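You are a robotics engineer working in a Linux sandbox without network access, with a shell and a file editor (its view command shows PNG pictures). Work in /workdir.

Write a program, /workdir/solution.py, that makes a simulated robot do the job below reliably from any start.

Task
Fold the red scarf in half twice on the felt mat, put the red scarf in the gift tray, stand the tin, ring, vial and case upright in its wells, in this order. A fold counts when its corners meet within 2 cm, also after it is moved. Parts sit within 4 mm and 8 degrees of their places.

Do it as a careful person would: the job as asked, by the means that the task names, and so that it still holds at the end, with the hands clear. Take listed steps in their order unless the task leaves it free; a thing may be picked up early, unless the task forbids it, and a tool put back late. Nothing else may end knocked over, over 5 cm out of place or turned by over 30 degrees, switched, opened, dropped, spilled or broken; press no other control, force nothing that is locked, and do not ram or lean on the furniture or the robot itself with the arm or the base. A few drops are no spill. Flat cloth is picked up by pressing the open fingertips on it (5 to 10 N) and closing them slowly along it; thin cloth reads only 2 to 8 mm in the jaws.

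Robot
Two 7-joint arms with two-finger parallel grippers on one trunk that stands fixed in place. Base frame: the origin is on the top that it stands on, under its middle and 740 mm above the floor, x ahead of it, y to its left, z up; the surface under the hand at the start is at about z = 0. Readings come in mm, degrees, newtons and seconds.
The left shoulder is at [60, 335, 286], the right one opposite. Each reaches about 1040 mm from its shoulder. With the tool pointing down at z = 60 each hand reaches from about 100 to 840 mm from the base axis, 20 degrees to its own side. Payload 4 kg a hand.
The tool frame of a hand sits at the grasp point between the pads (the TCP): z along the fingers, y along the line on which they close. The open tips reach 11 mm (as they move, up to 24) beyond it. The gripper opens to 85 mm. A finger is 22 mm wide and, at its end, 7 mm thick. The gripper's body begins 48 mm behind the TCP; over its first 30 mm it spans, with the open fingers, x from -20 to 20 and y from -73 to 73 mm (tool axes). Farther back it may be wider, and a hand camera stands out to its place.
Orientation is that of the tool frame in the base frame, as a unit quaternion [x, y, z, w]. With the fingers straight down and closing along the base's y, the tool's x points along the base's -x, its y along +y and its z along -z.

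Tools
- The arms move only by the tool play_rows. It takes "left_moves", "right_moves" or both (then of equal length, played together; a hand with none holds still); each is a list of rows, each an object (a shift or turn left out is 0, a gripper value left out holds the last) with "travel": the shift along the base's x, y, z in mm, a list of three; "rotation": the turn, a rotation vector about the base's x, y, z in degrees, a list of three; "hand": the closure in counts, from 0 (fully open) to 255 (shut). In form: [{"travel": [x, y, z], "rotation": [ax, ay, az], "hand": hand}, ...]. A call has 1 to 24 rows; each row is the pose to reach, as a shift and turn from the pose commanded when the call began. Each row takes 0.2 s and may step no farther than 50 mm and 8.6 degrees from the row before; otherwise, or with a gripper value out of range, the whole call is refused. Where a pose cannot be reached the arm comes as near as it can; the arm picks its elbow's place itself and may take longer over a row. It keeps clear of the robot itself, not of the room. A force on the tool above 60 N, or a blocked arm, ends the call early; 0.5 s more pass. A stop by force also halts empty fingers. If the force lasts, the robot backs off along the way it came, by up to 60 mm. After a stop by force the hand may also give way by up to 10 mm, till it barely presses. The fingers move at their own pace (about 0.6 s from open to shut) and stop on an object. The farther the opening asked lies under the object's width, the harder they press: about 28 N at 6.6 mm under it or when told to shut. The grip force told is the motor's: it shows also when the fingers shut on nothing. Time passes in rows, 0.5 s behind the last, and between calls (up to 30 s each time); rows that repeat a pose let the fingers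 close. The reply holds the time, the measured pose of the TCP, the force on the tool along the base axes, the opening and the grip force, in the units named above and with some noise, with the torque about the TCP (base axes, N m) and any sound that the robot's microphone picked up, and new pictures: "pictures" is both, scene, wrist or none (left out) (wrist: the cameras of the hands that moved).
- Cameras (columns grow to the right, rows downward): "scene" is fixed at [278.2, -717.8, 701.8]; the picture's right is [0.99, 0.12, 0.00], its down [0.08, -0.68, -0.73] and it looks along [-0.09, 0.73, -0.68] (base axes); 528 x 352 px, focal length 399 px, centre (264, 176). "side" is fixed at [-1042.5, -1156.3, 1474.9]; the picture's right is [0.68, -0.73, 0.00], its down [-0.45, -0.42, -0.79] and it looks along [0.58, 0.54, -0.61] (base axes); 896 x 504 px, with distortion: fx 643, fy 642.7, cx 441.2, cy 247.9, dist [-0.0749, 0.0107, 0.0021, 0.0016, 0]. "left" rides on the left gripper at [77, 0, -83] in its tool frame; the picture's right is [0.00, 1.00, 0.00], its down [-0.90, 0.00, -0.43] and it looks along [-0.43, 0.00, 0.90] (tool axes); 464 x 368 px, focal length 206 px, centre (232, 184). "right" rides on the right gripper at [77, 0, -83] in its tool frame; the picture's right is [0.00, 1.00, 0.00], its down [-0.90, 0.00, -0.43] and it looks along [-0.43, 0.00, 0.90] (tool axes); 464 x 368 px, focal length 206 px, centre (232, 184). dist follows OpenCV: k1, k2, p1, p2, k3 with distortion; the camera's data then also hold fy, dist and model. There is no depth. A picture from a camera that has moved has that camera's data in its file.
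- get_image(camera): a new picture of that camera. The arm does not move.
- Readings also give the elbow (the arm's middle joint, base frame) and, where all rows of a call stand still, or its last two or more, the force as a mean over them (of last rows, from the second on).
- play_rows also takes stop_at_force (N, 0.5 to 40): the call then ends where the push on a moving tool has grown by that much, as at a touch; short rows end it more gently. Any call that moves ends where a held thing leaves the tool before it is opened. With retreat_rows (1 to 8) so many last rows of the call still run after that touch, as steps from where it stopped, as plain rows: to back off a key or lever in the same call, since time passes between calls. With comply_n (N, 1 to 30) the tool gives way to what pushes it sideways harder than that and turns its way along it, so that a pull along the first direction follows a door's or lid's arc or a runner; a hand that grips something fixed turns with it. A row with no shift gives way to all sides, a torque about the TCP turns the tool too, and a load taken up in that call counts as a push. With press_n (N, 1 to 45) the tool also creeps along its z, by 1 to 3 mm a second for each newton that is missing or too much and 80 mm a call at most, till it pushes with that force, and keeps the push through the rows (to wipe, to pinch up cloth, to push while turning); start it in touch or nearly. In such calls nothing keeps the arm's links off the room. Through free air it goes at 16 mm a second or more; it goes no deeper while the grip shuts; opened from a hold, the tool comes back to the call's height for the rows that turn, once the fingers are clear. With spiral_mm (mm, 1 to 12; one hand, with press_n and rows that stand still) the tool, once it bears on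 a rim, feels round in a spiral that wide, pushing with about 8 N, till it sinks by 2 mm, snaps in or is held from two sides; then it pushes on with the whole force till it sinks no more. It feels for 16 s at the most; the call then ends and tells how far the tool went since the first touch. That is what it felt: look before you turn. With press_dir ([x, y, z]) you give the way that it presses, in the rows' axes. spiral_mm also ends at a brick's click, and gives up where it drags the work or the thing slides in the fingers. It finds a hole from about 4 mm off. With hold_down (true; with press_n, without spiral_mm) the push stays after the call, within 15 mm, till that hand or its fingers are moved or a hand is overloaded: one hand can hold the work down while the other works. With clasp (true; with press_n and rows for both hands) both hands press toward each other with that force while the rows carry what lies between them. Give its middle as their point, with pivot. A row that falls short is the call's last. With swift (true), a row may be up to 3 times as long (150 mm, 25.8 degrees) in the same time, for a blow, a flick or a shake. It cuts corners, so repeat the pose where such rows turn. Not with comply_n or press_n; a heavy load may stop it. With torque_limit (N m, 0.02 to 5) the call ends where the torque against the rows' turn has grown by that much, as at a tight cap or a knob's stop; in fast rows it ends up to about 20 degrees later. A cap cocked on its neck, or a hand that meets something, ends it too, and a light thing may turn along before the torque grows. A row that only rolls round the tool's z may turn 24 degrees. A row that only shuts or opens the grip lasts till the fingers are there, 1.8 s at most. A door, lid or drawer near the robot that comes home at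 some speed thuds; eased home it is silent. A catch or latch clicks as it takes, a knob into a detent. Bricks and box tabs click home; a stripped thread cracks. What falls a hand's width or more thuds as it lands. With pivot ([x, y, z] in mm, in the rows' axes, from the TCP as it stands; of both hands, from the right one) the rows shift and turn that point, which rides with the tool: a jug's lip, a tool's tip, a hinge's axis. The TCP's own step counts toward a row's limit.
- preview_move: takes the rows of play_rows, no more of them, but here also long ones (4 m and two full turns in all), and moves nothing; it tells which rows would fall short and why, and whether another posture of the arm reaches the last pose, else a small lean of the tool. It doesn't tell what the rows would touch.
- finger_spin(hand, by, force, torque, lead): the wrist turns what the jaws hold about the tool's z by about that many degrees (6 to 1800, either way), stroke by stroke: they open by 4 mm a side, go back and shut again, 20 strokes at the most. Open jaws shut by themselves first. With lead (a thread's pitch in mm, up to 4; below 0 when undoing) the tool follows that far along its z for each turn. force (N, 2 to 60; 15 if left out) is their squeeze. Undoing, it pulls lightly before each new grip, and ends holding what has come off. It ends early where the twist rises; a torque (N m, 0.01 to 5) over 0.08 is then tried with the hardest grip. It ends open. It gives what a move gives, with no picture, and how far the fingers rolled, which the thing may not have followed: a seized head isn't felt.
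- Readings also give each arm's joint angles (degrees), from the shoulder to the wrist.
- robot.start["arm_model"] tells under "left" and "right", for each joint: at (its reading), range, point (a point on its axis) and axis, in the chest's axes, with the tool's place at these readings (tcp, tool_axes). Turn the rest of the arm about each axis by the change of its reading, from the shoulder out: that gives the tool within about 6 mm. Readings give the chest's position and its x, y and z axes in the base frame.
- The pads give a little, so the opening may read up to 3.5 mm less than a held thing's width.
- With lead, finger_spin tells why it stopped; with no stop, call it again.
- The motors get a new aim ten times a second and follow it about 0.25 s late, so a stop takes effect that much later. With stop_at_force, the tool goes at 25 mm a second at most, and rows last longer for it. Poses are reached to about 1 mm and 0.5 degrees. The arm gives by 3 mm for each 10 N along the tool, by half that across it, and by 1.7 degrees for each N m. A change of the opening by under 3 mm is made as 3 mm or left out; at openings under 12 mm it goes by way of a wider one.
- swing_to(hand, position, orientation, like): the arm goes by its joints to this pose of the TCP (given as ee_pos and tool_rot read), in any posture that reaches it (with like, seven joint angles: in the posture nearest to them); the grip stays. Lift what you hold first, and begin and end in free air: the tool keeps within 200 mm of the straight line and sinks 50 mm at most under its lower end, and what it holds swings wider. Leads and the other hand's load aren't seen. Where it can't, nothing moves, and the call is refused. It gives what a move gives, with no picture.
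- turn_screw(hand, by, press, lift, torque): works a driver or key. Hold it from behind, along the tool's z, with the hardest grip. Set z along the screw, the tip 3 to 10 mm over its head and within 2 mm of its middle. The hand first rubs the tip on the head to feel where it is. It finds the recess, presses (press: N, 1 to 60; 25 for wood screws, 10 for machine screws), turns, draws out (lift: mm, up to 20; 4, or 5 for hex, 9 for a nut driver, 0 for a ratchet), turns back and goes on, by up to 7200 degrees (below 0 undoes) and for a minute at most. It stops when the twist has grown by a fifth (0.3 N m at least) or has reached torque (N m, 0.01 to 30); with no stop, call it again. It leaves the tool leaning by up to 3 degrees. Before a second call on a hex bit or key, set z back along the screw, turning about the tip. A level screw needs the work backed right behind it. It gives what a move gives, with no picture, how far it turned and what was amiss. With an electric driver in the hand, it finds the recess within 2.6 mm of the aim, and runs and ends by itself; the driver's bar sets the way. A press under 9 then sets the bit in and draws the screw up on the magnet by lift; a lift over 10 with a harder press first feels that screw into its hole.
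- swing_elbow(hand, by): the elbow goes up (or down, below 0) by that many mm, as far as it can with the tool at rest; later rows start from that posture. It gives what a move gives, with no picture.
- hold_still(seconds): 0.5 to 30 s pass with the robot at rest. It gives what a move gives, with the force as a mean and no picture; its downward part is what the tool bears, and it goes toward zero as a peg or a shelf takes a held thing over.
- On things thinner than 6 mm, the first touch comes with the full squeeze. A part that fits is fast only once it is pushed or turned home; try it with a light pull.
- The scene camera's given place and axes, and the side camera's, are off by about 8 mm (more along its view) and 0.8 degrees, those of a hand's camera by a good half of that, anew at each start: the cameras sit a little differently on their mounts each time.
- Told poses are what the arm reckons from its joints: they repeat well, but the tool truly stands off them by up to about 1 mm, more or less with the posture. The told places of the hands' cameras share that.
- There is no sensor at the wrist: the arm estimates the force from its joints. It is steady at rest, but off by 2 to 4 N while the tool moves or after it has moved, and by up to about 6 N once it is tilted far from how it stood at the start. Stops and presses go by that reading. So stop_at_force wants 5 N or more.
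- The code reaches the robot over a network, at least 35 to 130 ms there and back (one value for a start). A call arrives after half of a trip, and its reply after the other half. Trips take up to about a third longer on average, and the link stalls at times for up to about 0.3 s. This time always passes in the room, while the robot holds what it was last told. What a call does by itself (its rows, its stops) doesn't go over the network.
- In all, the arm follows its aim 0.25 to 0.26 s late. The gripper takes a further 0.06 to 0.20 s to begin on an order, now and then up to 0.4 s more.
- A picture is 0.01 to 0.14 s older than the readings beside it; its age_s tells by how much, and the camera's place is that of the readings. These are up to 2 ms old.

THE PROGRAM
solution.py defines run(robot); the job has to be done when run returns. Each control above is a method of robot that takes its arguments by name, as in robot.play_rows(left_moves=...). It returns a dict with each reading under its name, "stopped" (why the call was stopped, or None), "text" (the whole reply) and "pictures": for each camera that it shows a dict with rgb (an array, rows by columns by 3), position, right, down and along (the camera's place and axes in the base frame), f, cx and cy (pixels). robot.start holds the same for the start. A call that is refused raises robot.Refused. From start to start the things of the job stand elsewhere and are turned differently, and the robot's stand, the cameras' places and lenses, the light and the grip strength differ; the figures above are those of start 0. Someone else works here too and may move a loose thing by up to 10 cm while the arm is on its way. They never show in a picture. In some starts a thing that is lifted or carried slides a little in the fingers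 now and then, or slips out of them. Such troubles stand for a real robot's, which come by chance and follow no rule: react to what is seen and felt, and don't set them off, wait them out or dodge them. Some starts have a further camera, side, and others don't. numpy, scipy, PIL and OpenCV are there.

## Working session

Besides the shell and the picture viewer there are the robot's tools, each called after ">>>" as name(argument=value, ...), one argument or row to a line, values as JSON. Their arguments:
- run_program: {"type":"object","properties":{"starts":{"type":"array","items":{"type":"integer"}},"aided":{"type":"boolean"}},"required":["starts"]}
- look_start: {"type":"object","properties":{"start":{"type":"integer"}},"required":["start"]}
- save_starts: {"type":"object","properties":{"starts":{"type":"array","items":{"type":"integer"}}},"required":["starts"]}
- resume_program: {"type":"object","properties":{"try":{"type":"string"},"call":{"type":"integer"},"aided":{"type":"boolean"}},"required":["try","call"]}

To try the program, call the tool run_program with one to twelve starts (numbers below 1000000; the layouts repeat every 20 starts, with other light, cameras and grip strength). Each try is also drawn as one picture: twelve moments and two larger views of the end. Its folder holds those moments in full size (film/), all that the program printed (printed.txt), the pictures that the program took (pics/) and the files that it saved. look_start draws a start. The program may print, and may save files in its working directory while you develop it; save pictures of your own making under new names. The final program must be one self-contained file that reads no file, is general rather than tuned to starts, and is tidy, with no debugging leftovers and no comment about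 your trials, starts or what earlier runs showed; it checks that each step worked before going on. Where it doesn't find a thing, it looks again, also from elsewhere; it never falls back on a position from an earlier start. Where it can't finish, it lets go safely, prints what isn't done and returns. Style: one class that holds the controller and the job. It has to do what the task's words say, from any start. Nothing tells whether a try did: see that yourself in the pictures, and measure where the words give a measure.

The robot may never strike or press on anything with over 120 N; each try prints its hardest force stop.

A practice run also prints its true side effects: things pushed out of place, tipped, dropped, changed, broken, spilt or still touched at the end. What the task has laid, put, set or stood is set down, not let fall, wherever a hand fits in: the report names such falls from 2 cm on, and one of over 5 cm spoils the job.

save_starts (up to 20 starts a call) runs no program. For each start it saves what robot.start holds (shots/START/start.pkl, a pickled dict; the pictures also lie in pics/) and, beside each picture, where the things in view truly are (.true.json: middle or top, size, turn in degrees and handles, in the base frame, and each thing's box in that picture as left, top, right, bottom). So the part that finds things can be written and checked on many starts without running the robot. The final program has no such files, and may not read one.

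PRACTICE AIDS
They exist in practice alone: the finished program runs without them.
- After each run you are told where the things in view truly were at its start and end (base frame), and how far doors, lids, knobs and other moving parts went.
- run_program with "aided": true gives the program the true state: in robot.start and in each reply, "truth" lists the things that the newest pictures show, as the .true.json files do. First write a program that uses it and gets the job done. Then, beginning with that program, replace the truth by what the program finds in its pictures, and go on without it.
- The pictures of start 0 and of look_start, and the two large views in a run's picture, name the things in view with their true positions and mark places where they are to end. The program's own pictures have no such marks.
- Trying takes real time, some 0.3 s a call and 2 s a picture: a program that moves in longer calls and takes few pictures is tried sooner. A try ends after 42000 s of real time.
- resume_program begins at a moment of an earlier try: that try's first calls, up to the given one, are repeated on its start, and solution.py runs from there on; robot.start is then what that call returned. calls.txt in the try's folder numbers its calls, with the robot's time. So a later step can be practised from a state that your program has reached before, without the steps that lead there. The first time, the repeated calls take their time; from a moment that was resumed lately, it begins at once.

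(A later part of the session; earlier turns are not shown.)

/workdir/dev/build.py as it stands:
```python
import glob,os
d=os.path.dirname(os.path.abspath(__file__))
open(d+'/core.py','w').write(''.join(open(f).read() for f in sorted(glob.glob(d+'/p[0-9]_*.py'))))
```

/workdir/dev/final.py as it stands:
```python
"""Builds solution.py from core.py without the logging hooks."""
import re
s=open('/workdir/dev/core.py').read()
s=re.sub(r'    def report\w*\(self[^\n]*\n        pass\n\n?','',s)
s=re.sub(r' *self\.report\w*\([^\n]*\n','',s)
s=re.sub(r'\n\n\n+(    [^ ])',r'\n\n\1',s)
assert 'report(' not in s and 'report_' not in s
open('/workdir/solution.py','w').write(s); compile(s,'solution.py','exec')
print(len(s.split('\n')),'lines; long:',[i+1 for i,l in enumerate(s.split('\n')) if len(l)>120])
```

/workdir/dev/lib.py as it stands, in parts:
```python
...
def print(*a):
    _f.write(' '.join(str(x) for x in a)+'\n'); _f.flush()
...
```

```bash
cd /workdir; cat dev/p4_parts.py
```

```text
    # ------------------------------------------------------------------ handling the parts

    def well(self, name):
        return self.insert[:2] + self.turned([PARTS[name][2], 0], self.insert[5])

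    def study_wells(self):
        """Measures the insert from two sides and notes which parts stand in their wells. Gives the views."""
        for _ in range(3):
            self.rise("right", 130.0)
            above = self.within("right", self.insert[:2] + self.turned([10, 0], self.insert[5]), 240, 640)
            views = [self.view_from("right", above, 130.0, yaw + self.insert[5]) for yaw in (270, 180)]
            if all(views):
                pose, support = self.fit(views, "insert", self.snap(views[0], "insert", self.insert, 12)[0])
                if support > 0.45:
                    self.insert = pose
                    seated = [name for name in PARTS if name in self.handled and self.seated(name, views)]
                    self.done = [step for step in self.done if step not in PARTS] + seated
                    return views
            self.find_tray()
        raise RuntimeError("the wells cannot be made out")

    def seated(self, name, views):
        """Whether a part stands on the floor of its well; unless the hand felt it get there, it must fit closely."""
        home = np.r_[self.well(name), WELL_FLOOR, 0, 0, self.insert[5]]
        pose, support = self.fit(views, name, home, free=(0, 1, 2), reaches=(4, 3, 2))
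        self.report(name, home, pose, support)
        least, off = (0.6, 3.5) if name in self.felt_home else (0.82, 2.3)
        return support > least and np.linalg.norm(pose[:2] - home[:2]) < off and pose[2] < WELL_FLOOR + HIGH[name]

    def report(self, *args):
        pass

    def search(self, name, mistaken):
        """Looks at the table round the tray, from one place after the other, until the part seems to show."""
        def fresh(place):
            return all(np.linalg.norm(place - other) > 25 for other in mistaken)

        self.rise("right", 200.0)
        best = LIKELY
        for offset in ((120, -70), (-60, -110), (260, -110), (60, 90), (-200, -80), (330, 60)):
            point = self.within("right", self.insert[:2] + self.turned(offset, self.insert[5]), 320, 600)
            view = np.linalg.norm(point) > 230 and self.view_from(
                "right", point, 330.0, 180.0 + self.bearing(point - self.shoulder["right"][:2]))
            if not view:
                continue
            for other in PARTS:
                if other not in self.done:
                    pose, support = self.find_part(view, other, 0.0, fresh)
                    if support > (best if other == name else SURE[other] + 0.1):
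                        self.loose[other], best = pose, support if other == name else best
            if best > SURE[name] + 0.1:
                break
        return name in self.loose

    def holding(self, name, foot, yaw, tilt):
        """The pose of the hand that holds a part with its foot here: the fingers leave its lowest 10 mm free."""
        rot = self.tool(yaw, tilt)
        c, s = self.heading(abs(tilt))
        return foot + (10.5 + 11 * s + 8 * c) * UP - (self.tip(PARTS[name][0]) - 8) * rot.apply(UP), rot

    def others(self, name):
        """Place, radius and top of the other parts, as far as they are known."""
        feet = {**self.loose, **{other: np.r_[self.well(other), WELL_FLOOR] for other in PARTS if other in self.done}}
        return [(foot[:2], PARTS[other][0] * (0.7 if other == "case" else 0.5), foot[2] + PARTS[other][1])
                for other, foot in feet.items() if other != name]

    def crowding(self, name, pos, rot):
        """How near the open hand comes to the other parts, the tray and the robot's own posts; 0 when clear."""
        half = PARTS[name][0] / 2 + OPEN_BY / 2 + 4
        balls = np.array([[x, s * half, 14, 5] for x in (-7, 7) for s in (-1, 1)]
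                         + [[0, s * 55, -62, 24] for s in (-1, 1)] + [[84, s * 12, -86, 16] for s in (-1, 1)], float)
        spots = pos + rot.apply(balls[:, :3])
        posts = self.others(name) + [(self.shoulder["right"][:2], 55, 400), (self.chest[:2], 60, 900)]
        gaps = [np.maximum(np.linalg.norm(spots[:, :2] - place, axis=1) - radius, spots[:, 2] - top)
                for place, radius, top in posts]
        x, y = self.turned(spots[:, :2] - self.insert[:2], -self.insert[5]).T
        wall = np.abs(np.maximum(np.abs(x) - 107, np.abs(y - 107) - 148)) - 2
        gaps.append(np.maximum(wall, spots[:, 2] - RIM))
        return float(np.clip(10 + balls[:, 3] - np.min(gaps, 0), 0, None).sum())

    def awkward(self, pos, rot, yaw):
        """How far a pose of the right hand lies outside its wrist's reach and range of turn; 0 when within."""
        twist = (yaw - self.bearing(self.wrist("right", pos, rot))) % 360
        return 10 * (self.strain("right", pos, rot) + max(0, abs(twist - 180) - 160))

    def goal(self, name, pose):
        """Where a part goes: into its well, or first back to the table if it has come to rest elsewhere in the tray."""
        return self.origin[name] if pose[2] > 0 else np.r_[self.well(name), WELL_FLOOR]

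    def failures(self, name, yaw):
        """How often the hand has failed to get at a part with about this yaw."""
        return sum(abs((yaw - other + 180) % 360 - 180) <= 20 for other in self.blocked[name])

    def plan(self, name, pose):
        """Yaw at the part, yaw at its goal and the tilt kept between them, so that the part stays upright."""
        def awkward(foot, yaw, tilt):
            return self.awkward(*self.holding(name, foot, yaw, tilt), yaw)

        seat, plans = self.goal(name, pose), []
        yaws = np.arange(0, 360, 15)
        if name == "case":
            yaws = pose[5] + np.arange(0, 360, 90)
        elif name == "vial" and pose[2] > 0:        # it may lie along its yaw
            yaws = pose[5] + np.array([-25, 0, 25, 155, 180, 205])
        for tilt in range(0, 37, 3):
            drop = min((self.insert[5] + a for a in (180, 0)), key=lambda yaw: awkward(seat, yaw, tilt))
            for yaw in yaws:
                if not self.failures(name, yaw):
                    cost = (tilt + awkward(seat, drop, tilt) + awkward(pose[:3], yaw, tilt)
                            + 3 * self.crowding(name, *self.holding(name, pose[:3], yaw, tilt))
                            + 6 * abs(self.heading(yaw - self.insert[5])[0]) + 0.01 * abs(yaw % 360 - 200))
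                    plans.append((cost, yaw, drop, tilt))
        if not plans:
            raise RuntimeError(f"the hand cannot get at the {name}")
        return min(plans)[1:]

    def approach(self, name):
        """Comes down over a part, look by look, following it if it is moved. Gives the grasp that fits, or None."""
        mistaken, plan, planned, level = [], None, None, 0
        for _ in range(24):
            if name not in self.loose and not self.search(name, mistaken):
                return None
            pose = self.loose[name]
            if pose[4]:
                if not self.stand_up(name, pose):
                    mistaken.append(pose[:2])
                    del self.loose[name]
                plan = None
                continue
            if plan is None or np.linalg.norm(pose[:2] - planned[:2]) > 8:
                plan, planned, level = self.plan(name, pose), pose, 0
            yaw, drop, tilt = plan
            yaw += (pose[5] - planned[5] + 45) % 90 - 45
            pos, rot = self.holding(name, pose[:3], yaw, tilt)
            if level == len(HOVERS):
                return pose, yaw, drop, tilt
            self.rise("right", pos[2] + HOVERS[level])
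            if not self.travel("right", pos + HOVERS[level] * UP, rot, grip=PARTS[name][0] + OPEN_BY):
                self.blocked[name].append(yaw)
                plan = None
                continue
            seen, support = self.find_part(self.look("right"), name, pose[2],
                                           lambda place: np.linalg.norm(place - pose[:2]) < 130)
            self.report(name, pose, seen, support)
            if support < SURE[name] - 0.15 * (pose[2] > 0):
                if level == 0:
                    mistaken.append(pose[:2])
                del self.loose[name]
                plan, self.blocked[name] = None, []
                continue
            self.loose[name] = seen
            level += np.linalg.norm(seen[:2] - pose[:2]) < (8 if level == 0 else 2.5)
        return None

    def holds(self, name):
        return abs(self.width("right") - PARTS[name][0] + 1.5) < 3.5 and self.now["right_grip_force"] > 3

    def in_hand(self, name, foot, turn):
        """Measures how far the held part has slid down. Gives its foot in the tool's frame; None if gone or askew."""
        view, rot = self.look("right"), self.ori("right")
        if not self.holds(name):
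            return None
        expected = np.r_[self.pos("right") + rot.apply(foot), 0, 0, self.bearing(rot.apply([0, 1, 0])) + turn]
        pose, support = self.clearest(self.fit([view], name, expected - [0, 0, slid, 0, 0, 0], free=(2,))
                                      for slid in (0, 4, 8, 12))
        self.report(name, expected, pose, support)
        return rot.inv().apply(pose[:3] - self.pos("right")) if support > 0.3 else None

    def set_down(self):
        """Lowers the hand until what it holds, or a finger, bears on something, and lets go."""
        if self.now["right_grip_force"] > 1.5 and self.width("right") > 10:
            self.move({"right": [np.r_[self.pos("right")[:2], 22.0]]}, step=4.0, stop_at_force=6.0)
        self.grip(["right"], self.width("right") + 7)
        self.move({"right": [self.pos("right") + 30 * UP]}, step=10.0)

    def squeeze(self, width):
        """Grips a thing of this width with about 18 N, for the case is brittle."""
        self.grip(["right"], width - 1.3 - 112 / self.strength["right"])

    def close_on(self, name):
        self.squeeze(PARTS[name][0])
        return self.holds(name)

    def plan_turn(self, name, pose):
        """The hand's poses at a part that lies on its side, and where it has turned that part upright."""
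        width, holds, plans = PARTS[name][0], {}, []
        for turn, tilt in product(range(0, 360, 20), range(-55, 31, 5)):
            rot = self.tool(pose[5] + turn, tilt)
            pos = np.r_[pose[:2], width / 2 + 2] - (self.tip(width) - 5) * rot.apply(UP)
            cost = self.awkward(pos, rot, pose[5] + turn) + 3 * self.crowding(name, pos, rot) + tilt ** 2 / 100
            x, y = self.in_tray_frame(pos - WRIST * rot.apply(UP))
            if abs(tilt) > 35:                                  # a low wrist keeps to the table round the tray
                cost += max(0, x - 380, -200 - y)
            holds[turn, tilt] = cost, self.stance("right", pos, rot)[3], (pos, rot)
        for top in (0, 180) if name == "ring" else (0,):        # the ring's ends look alike; it falls top first
            likely = self.heading(pose[5] + top) @ (pose[:2] - self.gripped[name]) > 0
            for ((turn, tilt), first), ((_, after), last) in product(holds.items(), repeat=2):
                raised = {0: after - tilt, 180: tilt - after}.get(abs(turn - top), 0)
                if FALLEN[name][2] <= raised <= 90:
                    cost = first[0] + last[0] + 0.3 * abs(last[1] - first[1]) - 0.5 * raised - 40 * likely
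                    plans.append((cost + 100 * self.failures(name, first[1]), first[2], last[2]))
        return min(plans, key=lambda plan: plan[0])[1:]

    def stand_up(self, name, pose):
        """Looks at a part that seems to lie on its side and turns it onto its foot. Tells whether there was one."""
        def close(place):
            return np.linalg.norm(place - pose[:2]) < 60

        self.rise("right", 130.0)
        above = self.within("right", pose[:2], 170, 640)
        outward = self.bearing(above - self.shoulder["right"][:2])
        views = list(filter(None, (self.view_from("right", above, 110.0, outward + yaw) for yaw in (225, 135))))
        found = [self.match(view, name, 0.0, 90, close) for view in views]
        starts = [seen + [0, 0, 0, 0, 0, turn] for seen, clear in found if clear > LIKELY for turn in (0, 90)]
        lying, support = self.clearest(self.fit(views, name, start) for start in starts)
        self.report_fallen(name, pose if lying is None else lying, support)
        if support < 0.6:
            self.loose[name], support = self.clearest(self.match(view, name, 0.0, 0, close) for view in views)
            return support > SURE[name]
        (pos, rot), (place, upright) = self.plan_turn(name, self.corked(views, lying) if name == "vial" else lying)
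        self.blocked[name].append(self.stance("right", pos, rot)[3])
        if (self.travel("right", pos + 70 * UP, rot, grip=PARTS[name][0] + OPEN_BY)
                and self.move({"right": [(pos, rot)]}, step=6.0, stop_at_force=8.0) and self.close_on(name)):
            self.blocked[name] = []
            self.move({"right": [pos + CARRY * UP]}, step=12.0)
            self.move({"right": self.orbit("right", place + CARRY * UP, upright, 20.0)})
        self.set_down()
        self.loose[name] = np.r_[lying[:2], np.zeros(4)]
        return True

    def report_fallen(self, *args):
        pass

    def pick(self, name, pose, yaw, tilt):
        """Grips a part and lifts it. Gives its foot in the tool's frame, or None."""
        pos, rot = self.holding(name, pose[:3], yaw, tilt)
        self.move({"right": [(pos + (HOVERS[-1] - 4) * UP, rot)]})
        self.gripped[name] = pose[:2]
        if not self.move({"right": [(pos, rot)]}, step=6.0, stop_at_force=8.0):
            self.blocked[name].append(yaw)
        elif self.close_on(name):
            foot = self.ori("right").inv().apply(pose[:3] - self.pos("right")) * (1, 0, 1)
            self.move({"right": [pos + CARRY * UP]}, step=12.0)
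            held = self.in_hand(name, foot, 0.0)
            if held is not None and np.linalg.norm(held - foot) < 4:
                return foot
            self.set_down()
        self.grip(["right"], PARTS[name][0] + OPEN_BY)
        return None

    def carry(self, name, foot, place, rot):
        """Takes the held part over a place, as low as the things on its way allow. Tells whether it arrives."""
        way = np.array([pos[:2] for pos, _ in self.orbit("right", np.r_[place, CARRY] - rot.apply(foot), rot, 20.0)])
        tops = [top for at, radius, top in self.others(name)
                if np.linalg.norm(way - at, axis=1).min() < radius + 0.7 * PARTS[name][0] + 20]
        tops += [height for other, (_, height, _) in PARTS.items() if other not in (name, *self.done, *self.loose)]
        goal = np.r_[place, max([CARRY] + [top + 12 for top in tops])] - rot.apply(foot)
        self.rise("right", goal[2])
        return self.move({"right": self.orbit("right", goal, rot, 20.0)}) and self.holds(name)

    def seat(self, name, foot, rot):
        """Sets the part that is held over its well into it, and lets go."""
        def hand(z):
            return np.r_[self.well(name), z] - rot.apply(foot), rot

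        def sunk():
            return self.pos("right")[2] < hand(WELL_FLOOR + 2.5)[0][2]

        self.move({"right": [hand(INSERT_TOP + 20)]}, step=12.0)
        held = self.in_hand(name, foot, 0.0)
        if held is not None and np.linalg.norm(held - foot) > 3:
            foot = held
        if self.holds(name):
            self.move({"right": [hand(INSERT_TOP + 6)]}, step=12.0)
            self.move({"right": [hand(WELL_FLOOR - 1.5)]}, step=2.0, stop_at_force=6.0)
        if self.holds(name) and not sunk():
            self.rows({"right": [{}] * 3}, press_n=10.0, press_dir=[0, 0, -1], spiral_mm=4.0)
        if self.holds(name) and sunk():
            self.felt_home.add(name)
        clear = np.r_[self.turned([0, max(0.0, PARTS[name][0] - 32) / 9], self.insert[5]), 0.5]     # of the tray's wall
        self.rows({"right": [{"hand": self.counts(PARTS[name][0] + 5), "travel": clear.tolist()}] * 3})
        self.move({"right": [self.pos("right") + 36 * UP]}, step=9.0)

    def fetch_back(self, name, pose):
        """Takes a ring or vial that rests anyhow in the tray back to where it came from."""
        yaw, drop, tilt = self.plan(name, pose)
        pos, rot = self.holding(name, pose[:3], yaw, tilt)
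        self.blocked[name].append(yaw)
        if not self.travel("right", pos + HOVERS[-1] * UP, rot, grip=PARTS[name][0] + OPEN_BY):
            return
        if not self.move({"right": [(pos, rot)]}, step=6.0, stop_at_force=6.0):     # a finger stands on a neighbour
            self.move({"right": [self.pos("right") + 2.5 * UP]})
        self.squeeze(min(PARTS[name][:2]))
        if self.now["right_grip_force"] > 3:
            origin, foot = self.origin[name], rot.inv().apply(pose[:3] - self.pos("right"))
            self.felt_home.discard(name)
            self.loose[name], self.gripped[name], self.blocked[name] = np.r_[origin, 0, 0, 0], origin[:2], []
            self.carry(name, foot, origin[:2], self.tool(drop, tilt))
        self.set_down()

    def stand(self, name, views):
        """One try at standing a part in its well."""
        if name in self.handled:
            pose = self.astray(views, name) if name in FALLEN else None
            if pose is not None:
                self.fetch_back(name, pose)
                return
            pose, support = self.clearest(self.find_part(view, name, INSERT_TOP - 2, self.in_tray) for view in views)
            if support > SURE[name] - 0.15:
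                self.loose[name] = pose
        grasp = self.approach(name)
        if grasp is None:
            raise RuntimeError(f"the {name} is not in sight")
        pose, yaw, drop, tilt = grasp
        foot = self.pick(name, pose, yaw, tilt)
        if foot is None:
            return
        goal, rot = self.goal(name, pose), self.tool(drop, tilt)
        self.handled.add(name)
        self.felt_home.discard(name)
        self.blocked[name] = []
        del self.loose[name]
        if pose[2] == 0:
            self.origin[name] = pose[:3]
        if self.carry(name, foot, goal[:2], rot) and pose[2] == 0:
            self.seat(name, foot, rot)
        else:
            self.loose[name] = np.r_[(self.pos("right") + self.ori("right").apply(foot))[:2], 0, 0, 0, drop]
            self.set_down()

    def stand_parts(self):
        for _ in range(14):
            views = self.study_wells()
            waiting = [name for name in PARTS if name not in self.done]
            if not waiting:
                return
            self.stand(waiting[0], views)
        raise RuntimeError("the parts do not stay in their wells")

    # ------------------------------------------------------------------ the job

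    def let_go(self):
        """Sets down whatever a hand still holds, opens the jaws and lifts the hands."""
        for side in SIDES:
            try:
                if self.now[side + "_grip_force"] > 5 and self.width(side) > 0.25:
                    self.move({side: [np.r_[self.pos(side)[:2], 30.0]]}, step=10.0, stop_at_force=8.0)
                self.grip([side], min(85.0, self.width(side) + 25))
                self.rise(side, 200.0)
            except self.robot.Refused as refusal:
                print(f"The {side} hand could not be cleared: {refusal}")

    def work(self):
        try:
            self.survey()
            crease, angle = self.fold_once()
            self.done.append("first fold")
            self.fold_again(crease, angle)
            self.done.append("second fold")
            self.stow_scarf(crease, angle)
            self.done.append("scarf in the tray")
            self.stand_parts()
            self.rise("right", 220.0)
            print("The scarf lies folded in the tray and the four parts stand in their wells.")
        except (RuntimeError, self.robot.Refused) as trouble:
            self.let_go()
            missing = [step for step in ("first fold", "second fold", "scarf in the tray", *PARTS)
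                       if step not in self.done]
            print(f"Stopped: {trouble}. Not done: {', '.join(missing)}.")


def run(robot):
    Job(robot).work()
```

```bash
cd /workdir; sed -i 's/def squeeze(self, width):/def clamp(self, width):/; s/self\.squeeze(PARTS\[name\]\[0\])/self.clamp(PARTS[name][0])/; s/self\.squeeze(min(PARTS/self.clamp(min(PARTS/' dev/p4_parts.py; python3 dev/build.py; python3 dev/final.py; grep -n "squeeze\|clamp" solution.py
python3 - <<'E'
import ast,collections
t=ast.parse(open('solution.py').read())
cl=[n for n in t.body if isinstance(n,ast.ClassDef)]
for c in cl:
    names=[f.name for f in c.body if isinstance(f,ast.FunctionDef)]
    print(c.name,len(names),[k for k,v in collections.Counter(names).items() if v>1])
    stores={n.attr for n in ast.walk(c) if isinstance(n,ast.Attribute) and isinstance(n.ctx,ast.Store) and isinstance(n.value,ast.Name) and n.value.id=='self'}
    loads={n.attr for n in ast.walk(c) if isinstance(n,ast.Attribute) and isinstance(n.ctx,ast.Load) and isinstance(n.value,ast.Name) and n.value.id=='self'}
    print('clash',stores&set(names)); print('undefined',loads-stores-set(names)); print('unused methods',set(names)-loads); print('unused attrs', stores-loads)
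    # arg counts
    sig={f.name:f for f in c.body if isinstance(f,ast.FunctionDef)}
    for n in ast.walk(c):
        if isinstance(n,ast.Call) and isinstance(n.func,ast.Attribute) and isinstance(n.func.value,ast.Name) and n.func.value.id=='self' and n.func.attr in sig:
            f=sig[n.func.attr]; static=any(getattr(d,'id','')=='staticmethod' for d in f.decorator_list)
            a=[x.arg for x in f.args.args][0 if static else 1:]
            req=len(a)-len(f.args.defaults)
            if any(isinstance(x,ast.Starred) for x in n.args): continue
            given=len(n.args)+sum(k.arg in a for k in n.keywords)
            if (len(n.args)>len(a) and not f.args.vararg) or given<req: print('ARGS',n.lineno,n.func.attr)
E
python3 -m pyflakes solution.py 2>&1 | head; diff dev/final_229.py solution.py
```

```text
1349 lines; long: []
705:    def squeeze(self, sides, start, end, force, rows=1):
731:            self.squeeze(empty, SPAN, 15.0, force)
738:                self.squeeze(risen, 15.0, 4.5, 8.0)
744:                self.squeeze([side], self.width(side), SPAN, 6.0, rows=4)
1155:    def clamp(self, width):
1160:        self.clamp(PARTS[name][0])
1268:        self.clamp(min(PARTS[name][:2]))
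Job 118 []
clash set()
undefined set()
unused methods {'__init__', 'work'}
unused attrs set()
python3.13: No module named pyflakes
39c39
< INSERT_TOP, WELL_FLOOR = 16.0, 8.0
---
> RIM, INSERT_TOP, WELL_FLOOR = 30.0, 16.0, 8.0           # heights in the tray
60c60
<     "fallen vial": (-RED - 0.5 * BLUE, 12.0, 15.0, (-1.0, 0.15), (-1.5, -0.2)),
---
>     "fallen vial": (-RED - 0.5 * BLUE, 12.0, 15.0, (-1.5, -0.08), (-1.5, -0.15)),
92c92,93
<         self.origin = None
---
>         self.felt_home = set()
>         self.origin = {}
529a531,535
>     @staticmethod
>     def clearest(finds):
>         """Of poses with their support, the one with the most; no pose and no support if there is none."""
>         return max(finds, key=lambda found: found[1], default=(None, 0.0))
> 
542c548
<                 pose, support = max((self.fit([view], "insert", p) for p in starts), key=lambda found: found[1])
---
>                 pose, support = self.clearest(self.fit([view], "insert", p) for p in starts)
549a556,559
>     def in_tray(self, places):
>         x, y = self.in_tray_frame(places).T
>         return (np.abs(x) < 104) & (-40 < y) & (y < 250)
> 
552d561
<         x, y = self.in_tray_frame(place)
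554c563,564
<             return abs(x) < 104 and -40 < y < 250
---
>             return self.in_tray(place)
>         x, y = self.in_tray_frame(place)
557a568,574
>     @staticmethod
>     def tinted(view, cue):
>         """Mask of the pixels that have a part's colour."""
>         reds, blues = cue[3:]
>         _, red, blue = cv2.split(cv2.GaussianBlur(view["tones"], (0, 0), 1.0))
>         return (reds[0] < red) & (red < reds[1]) & (blues[0] < blue) & (blue < blues[1])
> 
560c577
<         tone, size, _, reds, blues = cue
---
>         tone, size = cue[:2]
564,566c581
<         _, red, blue = cv2.split(cv2.GaussianBlur(view["tones"], (0, 0), 1.0))
<         tinted = (reds[0] < red) & (red < reds[1]) & (blues[0] < blue) & (blue < blues[1])
<         rows, columns = np.nonzero((peaks == maximum_filter(peaks, 7)) & (peaks > 0.02) & tinted)
---
>         rows, columns = np.nonzero((peaks == maximum_filter(peaks, 7)) & (peaks > 0.02) & self.tinted(view, cue))
578,579c593,594
<         fits = [self.fit([view], name, pose) for pose, _ in sorted(starts, key=lambda start: -start[1])[:3]]
<         return max(fits, key=lambda found: found[1], default=(None, 0.0))
---
>         starts.sort(key=lambda start: -start[1])
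>         return self.clearest(self.fit([view], name, pose) for pose, _ in starts[:3])
585c600
<             return max(found, self.match(view, name, z, 90, allowed), key=lambda found: found[1])
---
>             return self.clearest([found, self.match(view, name, z, 90, allowed)])
587a603,630
>     def patch_in_tray(self, view, name):
>         """Pixels of the largest patch inside the tray's rim that has the colour of a ring or vial."""
>         tinted = self.tinted(view, CUES["fallen " + name])
>         tinted[tinted] = self.in_tray(self.ground(view, np.argwhere(tinted)[:, ::-1], RIM))
>         tinted = cv2.morphologyEx(tinted.astype(np.uint8), cv2.MORPH_OPEN, np.ones((3, 3), np.uint8))
>         tinted = cv2.morphologyEx(tinted, cv2.MORPH_CLOSE, np.ones((9, 9), np.uint8))
>         hulls = [cv2.convexHull(c) for c in cv2.findContours(tinted, cv2.RETR_EXTERNAL, cv2.CHAIN_APPROX_NONE)[0]]
>         mask = np.zeros_like(tinted)
>         if hulls:
>             cv2.fillConvexPoly(mask, max(hulls, key=cv2.contourArea), 1)
>         return np.argwhere(mask)[:, ::-1]
> 
>     def astray(self, views, name):
>         """Where a ring or vial that rests anyhow in the tray can be gripped, its length along the yaw; or None."""
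>         patches = [self.patch_in_tray(view, name) for view in views]
>         if min(map(len, patches)) < 250:
>             return None
> 
>         def points(z):
>             return [self.ground(view, patch, z) for view, patch in zip(views, patches)]
> 
>         apart, z = min((np.linalg.norm(np.subtract(*(seen.mean(0) for seen in points(z)))), z) for z in range(16, 50))
>         seen = np.vstack(points(z))
>         spreads, axes = np.linalg.eigh(np.cov(seen.T))
>         if apart > 8 or spreads[1] > 15 ** 2:
>             return None
>         return np.r_[seen.mean(0), WELL_FLOOR, 0, 0, self.bearing(axes[:, 1])]
> 
965c1008
<         """Whether a part stands on the floor of its well."""
---
>         """Whether a part stands on the floor of its well; unless the hand felt it get there, it must fit closely."""
968c1011,1012
<         return support > 0.6 and np.linalg.norm(pose[:2] - home[:2]) < 3.5 and pose[2] < WELL_FLOOR + HIGH[name]
---
>         least, off = (0.6, 3.5) if name in self.felt_home else (0.82, 2.3)
>         return support > least and np.linalg.norm(pose[:2] - home[:2]) < off and pose[2] < WELL_FLOOR + HIGH[name]
1015c1059
<         gaps.append(np.maximum(wall, spots[:, 2] - 30))
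---
>         gaps.append(np.maximum(wall, spots[:, 2] - RIM))
1025c1069,1073
<         return self.origin if pose[2] > 0 else np.r_[self.well(name), WELL_FLOOR]
---
>         return self.origin[name] if pose[2] > 0 else np.r_[self.well(name), WELL_FLOOR]
> 
>     def failures(self, name, yaw):
>         """How often the hand has failed to get at a part with about this yaw."""
>         return sum(abs((yaw - other + 180) % 360 - 180) <= 20 for other in self.blocked[name])
1032a1081,1085
>         yaws = np.arange(0, 360, 15)
>         if name == "case":
>             yaws = pose[5] + np.arange(0, 360, 90)
>         elif name == "vial" and pose[2] > 0:        # it may lie along its yaw
>             yaws = pose[5] + np.array([-25, 0, 25, 155, 180, 205])
1035,1036c1088,1089
<             for yaw in (pose[5] + np.arange(0, 360, 90) if name == "case" else np.arange(0, 360, 15)):
<                 if all(abs((yaw - other + 180) % 360 - 180) > 20 for other in self.blocked[name]):
---
>             for yaw in yaws:
>                 if not self.failures(name, yaw):
1054c1107,1108
<                     mistaken.append(self.loose.pop(name)[:2])
---
>                     mistaken.append(pose[:2])
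>                     del self.loose[name]
1090,1091c1144,1145
<         pose, support = max((self.fit([view], name, expected - [0, 0, slid, 0, 0, 0], free=(2,))
<                              for slid in (0, 4, 8, 12)), key=lambda found: found[1])
---
>         pose, support = self.clearest(self.fit([view], name, expected - [0, 0, slid, 0, 0, 0], free=(2,))
>                                       for slid in (0, 4, 8, 12))
1100a1155,1158
>     def clamp(self, width):
>         """Grips a thing of this width with about 18 N, for the case is brittle."""
>         self.grip(["right"], width - 1.3 - 112 / self.strength["right"])
> 
1102,1103c1160
<         """Grips a part with about 18 N, for the case is brittle. Tells whether it is held."""
<         self.grip(["right"], PARTS[name][0] - 1.3 - 112 / self.strength["right"])
---
>         self.clamp(PARTS[name][0])
1112a1170,1172
>             x, y = self.in_tray_frame(pos - WRIST * rot.apply(UP))
>             if abs(tilt) > 35:                                  # a low wrist keeps to the table round the tray
>                 cost += max(0, x - 380, -200 - y)
1120c1180
<                     plans.append((cost, first[2], last[2]))
---
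>                     plans.append((cost + 100 * self.failures(name, first[1]), first[2], last[2]))
1124c1184,1187
<         """Turns a part that seems to lie on its side back onto its foot. Tells whether there was one."""
---
>         """Looks at a part that seems to lie on its side and turns it onto its foot. Tells whether there was one."""
>         def close(place):
>             return np.linalg.norm(place - pose[:2]) < 60
> 
1129c1192
<         found = [self.match(view, name, 0.0, 90, lambda place: np.linalg.norm(place - pose[:2]) < 60) for view in views]
---
>         found = [self.match(view, name, 0.0, 90, close) for view in views]
1131,1132c1194
<         pose, support = max((self.fit(views, name, start) for start in starts), key=lambda fitted: fitted[1],
<                             default=(pose, 0.0))
---
>         lying, support = self.clearest(self.fit(views, name, start) for start in starts)
1134,1135c1196,1199
<             return False
<         (pos, rot), (place, upright) = self.plan_turn(name, self.corked(views, pose) if name == "vial" else pose)
---
>             self.loose[name], support = self.clearest(self.match(view, name, 0.0, 0, close) for view in views)
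>             return support > SURE[name]
>         (pos, rot), (place, upright) = self.plan_turn(name, self.corked(views, lying) if name == "vial" else lying)
>         self.blocked[name].append(self.stance("right", pos, rot)[3])
1137a1202
>             self.blocked[name] = []
1141c1206
<         self.loose[name] = np.r_[pose[:2], np.zeros(4)]
---
>         self.loose[name] = np.r_[lying[:2], np.zeros(4)]
1175a1241,1243
>         def sunk():
>             return self.pos("right")[2] < hand(WELL_FLOOR + 2.5)[0][2]
> 
1183c1251
<         if self.holds(name) and self.pos("right")[2] > hand(WELL_FLOOR + 2.5)[0][2]:
---
>         if self.holds(name) and not sunk():
1184a1253,1254
>         if self.holds(name) and sunk():
>             self.felt_home.add(name)
1188a1259,1275
>     def fetch_back(self, name, pose):
>         """Takes a ring or vial that rests anyhow in the tray back to where it came from."""
>         yaw, drop, tilt = self.plan(name, pose)
>         pos, rot = self.holding(name, pose[:3], yaw, tilt)
>         self.blocked[name].append(yaw)
>         if not self.travel("right", pos + HOVERS[-1] * UP, rot, grip=PARTS[name][0] + OPEN_BY):
>             return
>         if not self.move({"right": [(pos, rot)]}, step=6.0, stop_at_force=6.0):     # a finger stands on a neighbour
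>             self.move({"right": [self.pos("right") + 2.5 * UP]})
>         self.clamp(min(PARTS[name][:2]))
>         if self.now["right_grip_force"] > 3:
>             origin, foot = self.origin[name], rot.inv().apply(pose[:3] - self.pos("right"))
>             self.felt_home.discard(name)
>             self.loose[name], self.gripped[name], self.blocked[name] = np.r_[origin, 0, 0, 0], origin[:2], []
>             self.carry(name, foot, origin[:2], self.tool(drop, tilt))
>         self.set_down()
> 
1192,1193c1279,1283
<             pose, support = max((self.find_part(view, name, INSERT_TOP - 2, lambda place: True) for view in views),
<                                 key=lambda found: found[1])
---
>             pose = self.astray(views, name) if name in FALLEN else None
>             if pose is not None:
>                 self.fetch_back(name, pose)
>                 return
>             pose, support = self.clearest(self.find_part(view, name, INSERT_TOP - 2, self.in_tray) for view in views)
1204a1295
>         self.felt_home.discard(name)
1208c1299
<             self.origin = pose[:3]
---
>             self.origin[name] = pose[:3]
```

```bash
cd /workdir; sed -n 72,105p solution.py; cp solution.py dev/final_232.py
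```

```text
class Job:
    """Controller and job. A step that cannot be done raises RuntimeError, which work() reports."""

    def __init__(self, robot):
        self.robot = robot
        self.now = robot.start
        self.model = {s: {k: np.array(v, float) for k, v in robot.start["arm_model"][s].items()} for s in SIDES}
        self.chest = np.array(robot.start["chest position"], float)
        self.chest_axes = np.array(robot.start["chest axes"], float).T
        self.shoulder = {s: self.chest + self.chest_axes @ (self.model[s]["point"][0] * (1, 1, 0)) for s in SIDES}
        self.mount = {s: np.zeros(6) for s in SIDES}
        self.cast = {}
        self.strength = {}
        self.scarf = {}
        self.held = None
        self.insert = None
        self.loose = {}
        self.blocked = {name: [] for name in PARTS}
        self.gripped = {}
        self.handled = set()
        self.felt_home = set()
        self.origin = {}
        self.done = []

    # ------------------------------------------------------------------ readings and kinematics

    def call(self, name, **args):
        self.now = getattr(self.robot, name)(**args)
        return self.now

    def pos(self, side):
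        return np.array(self.now[side + "_ee_pos"], float)

    def ori(self, side):
```

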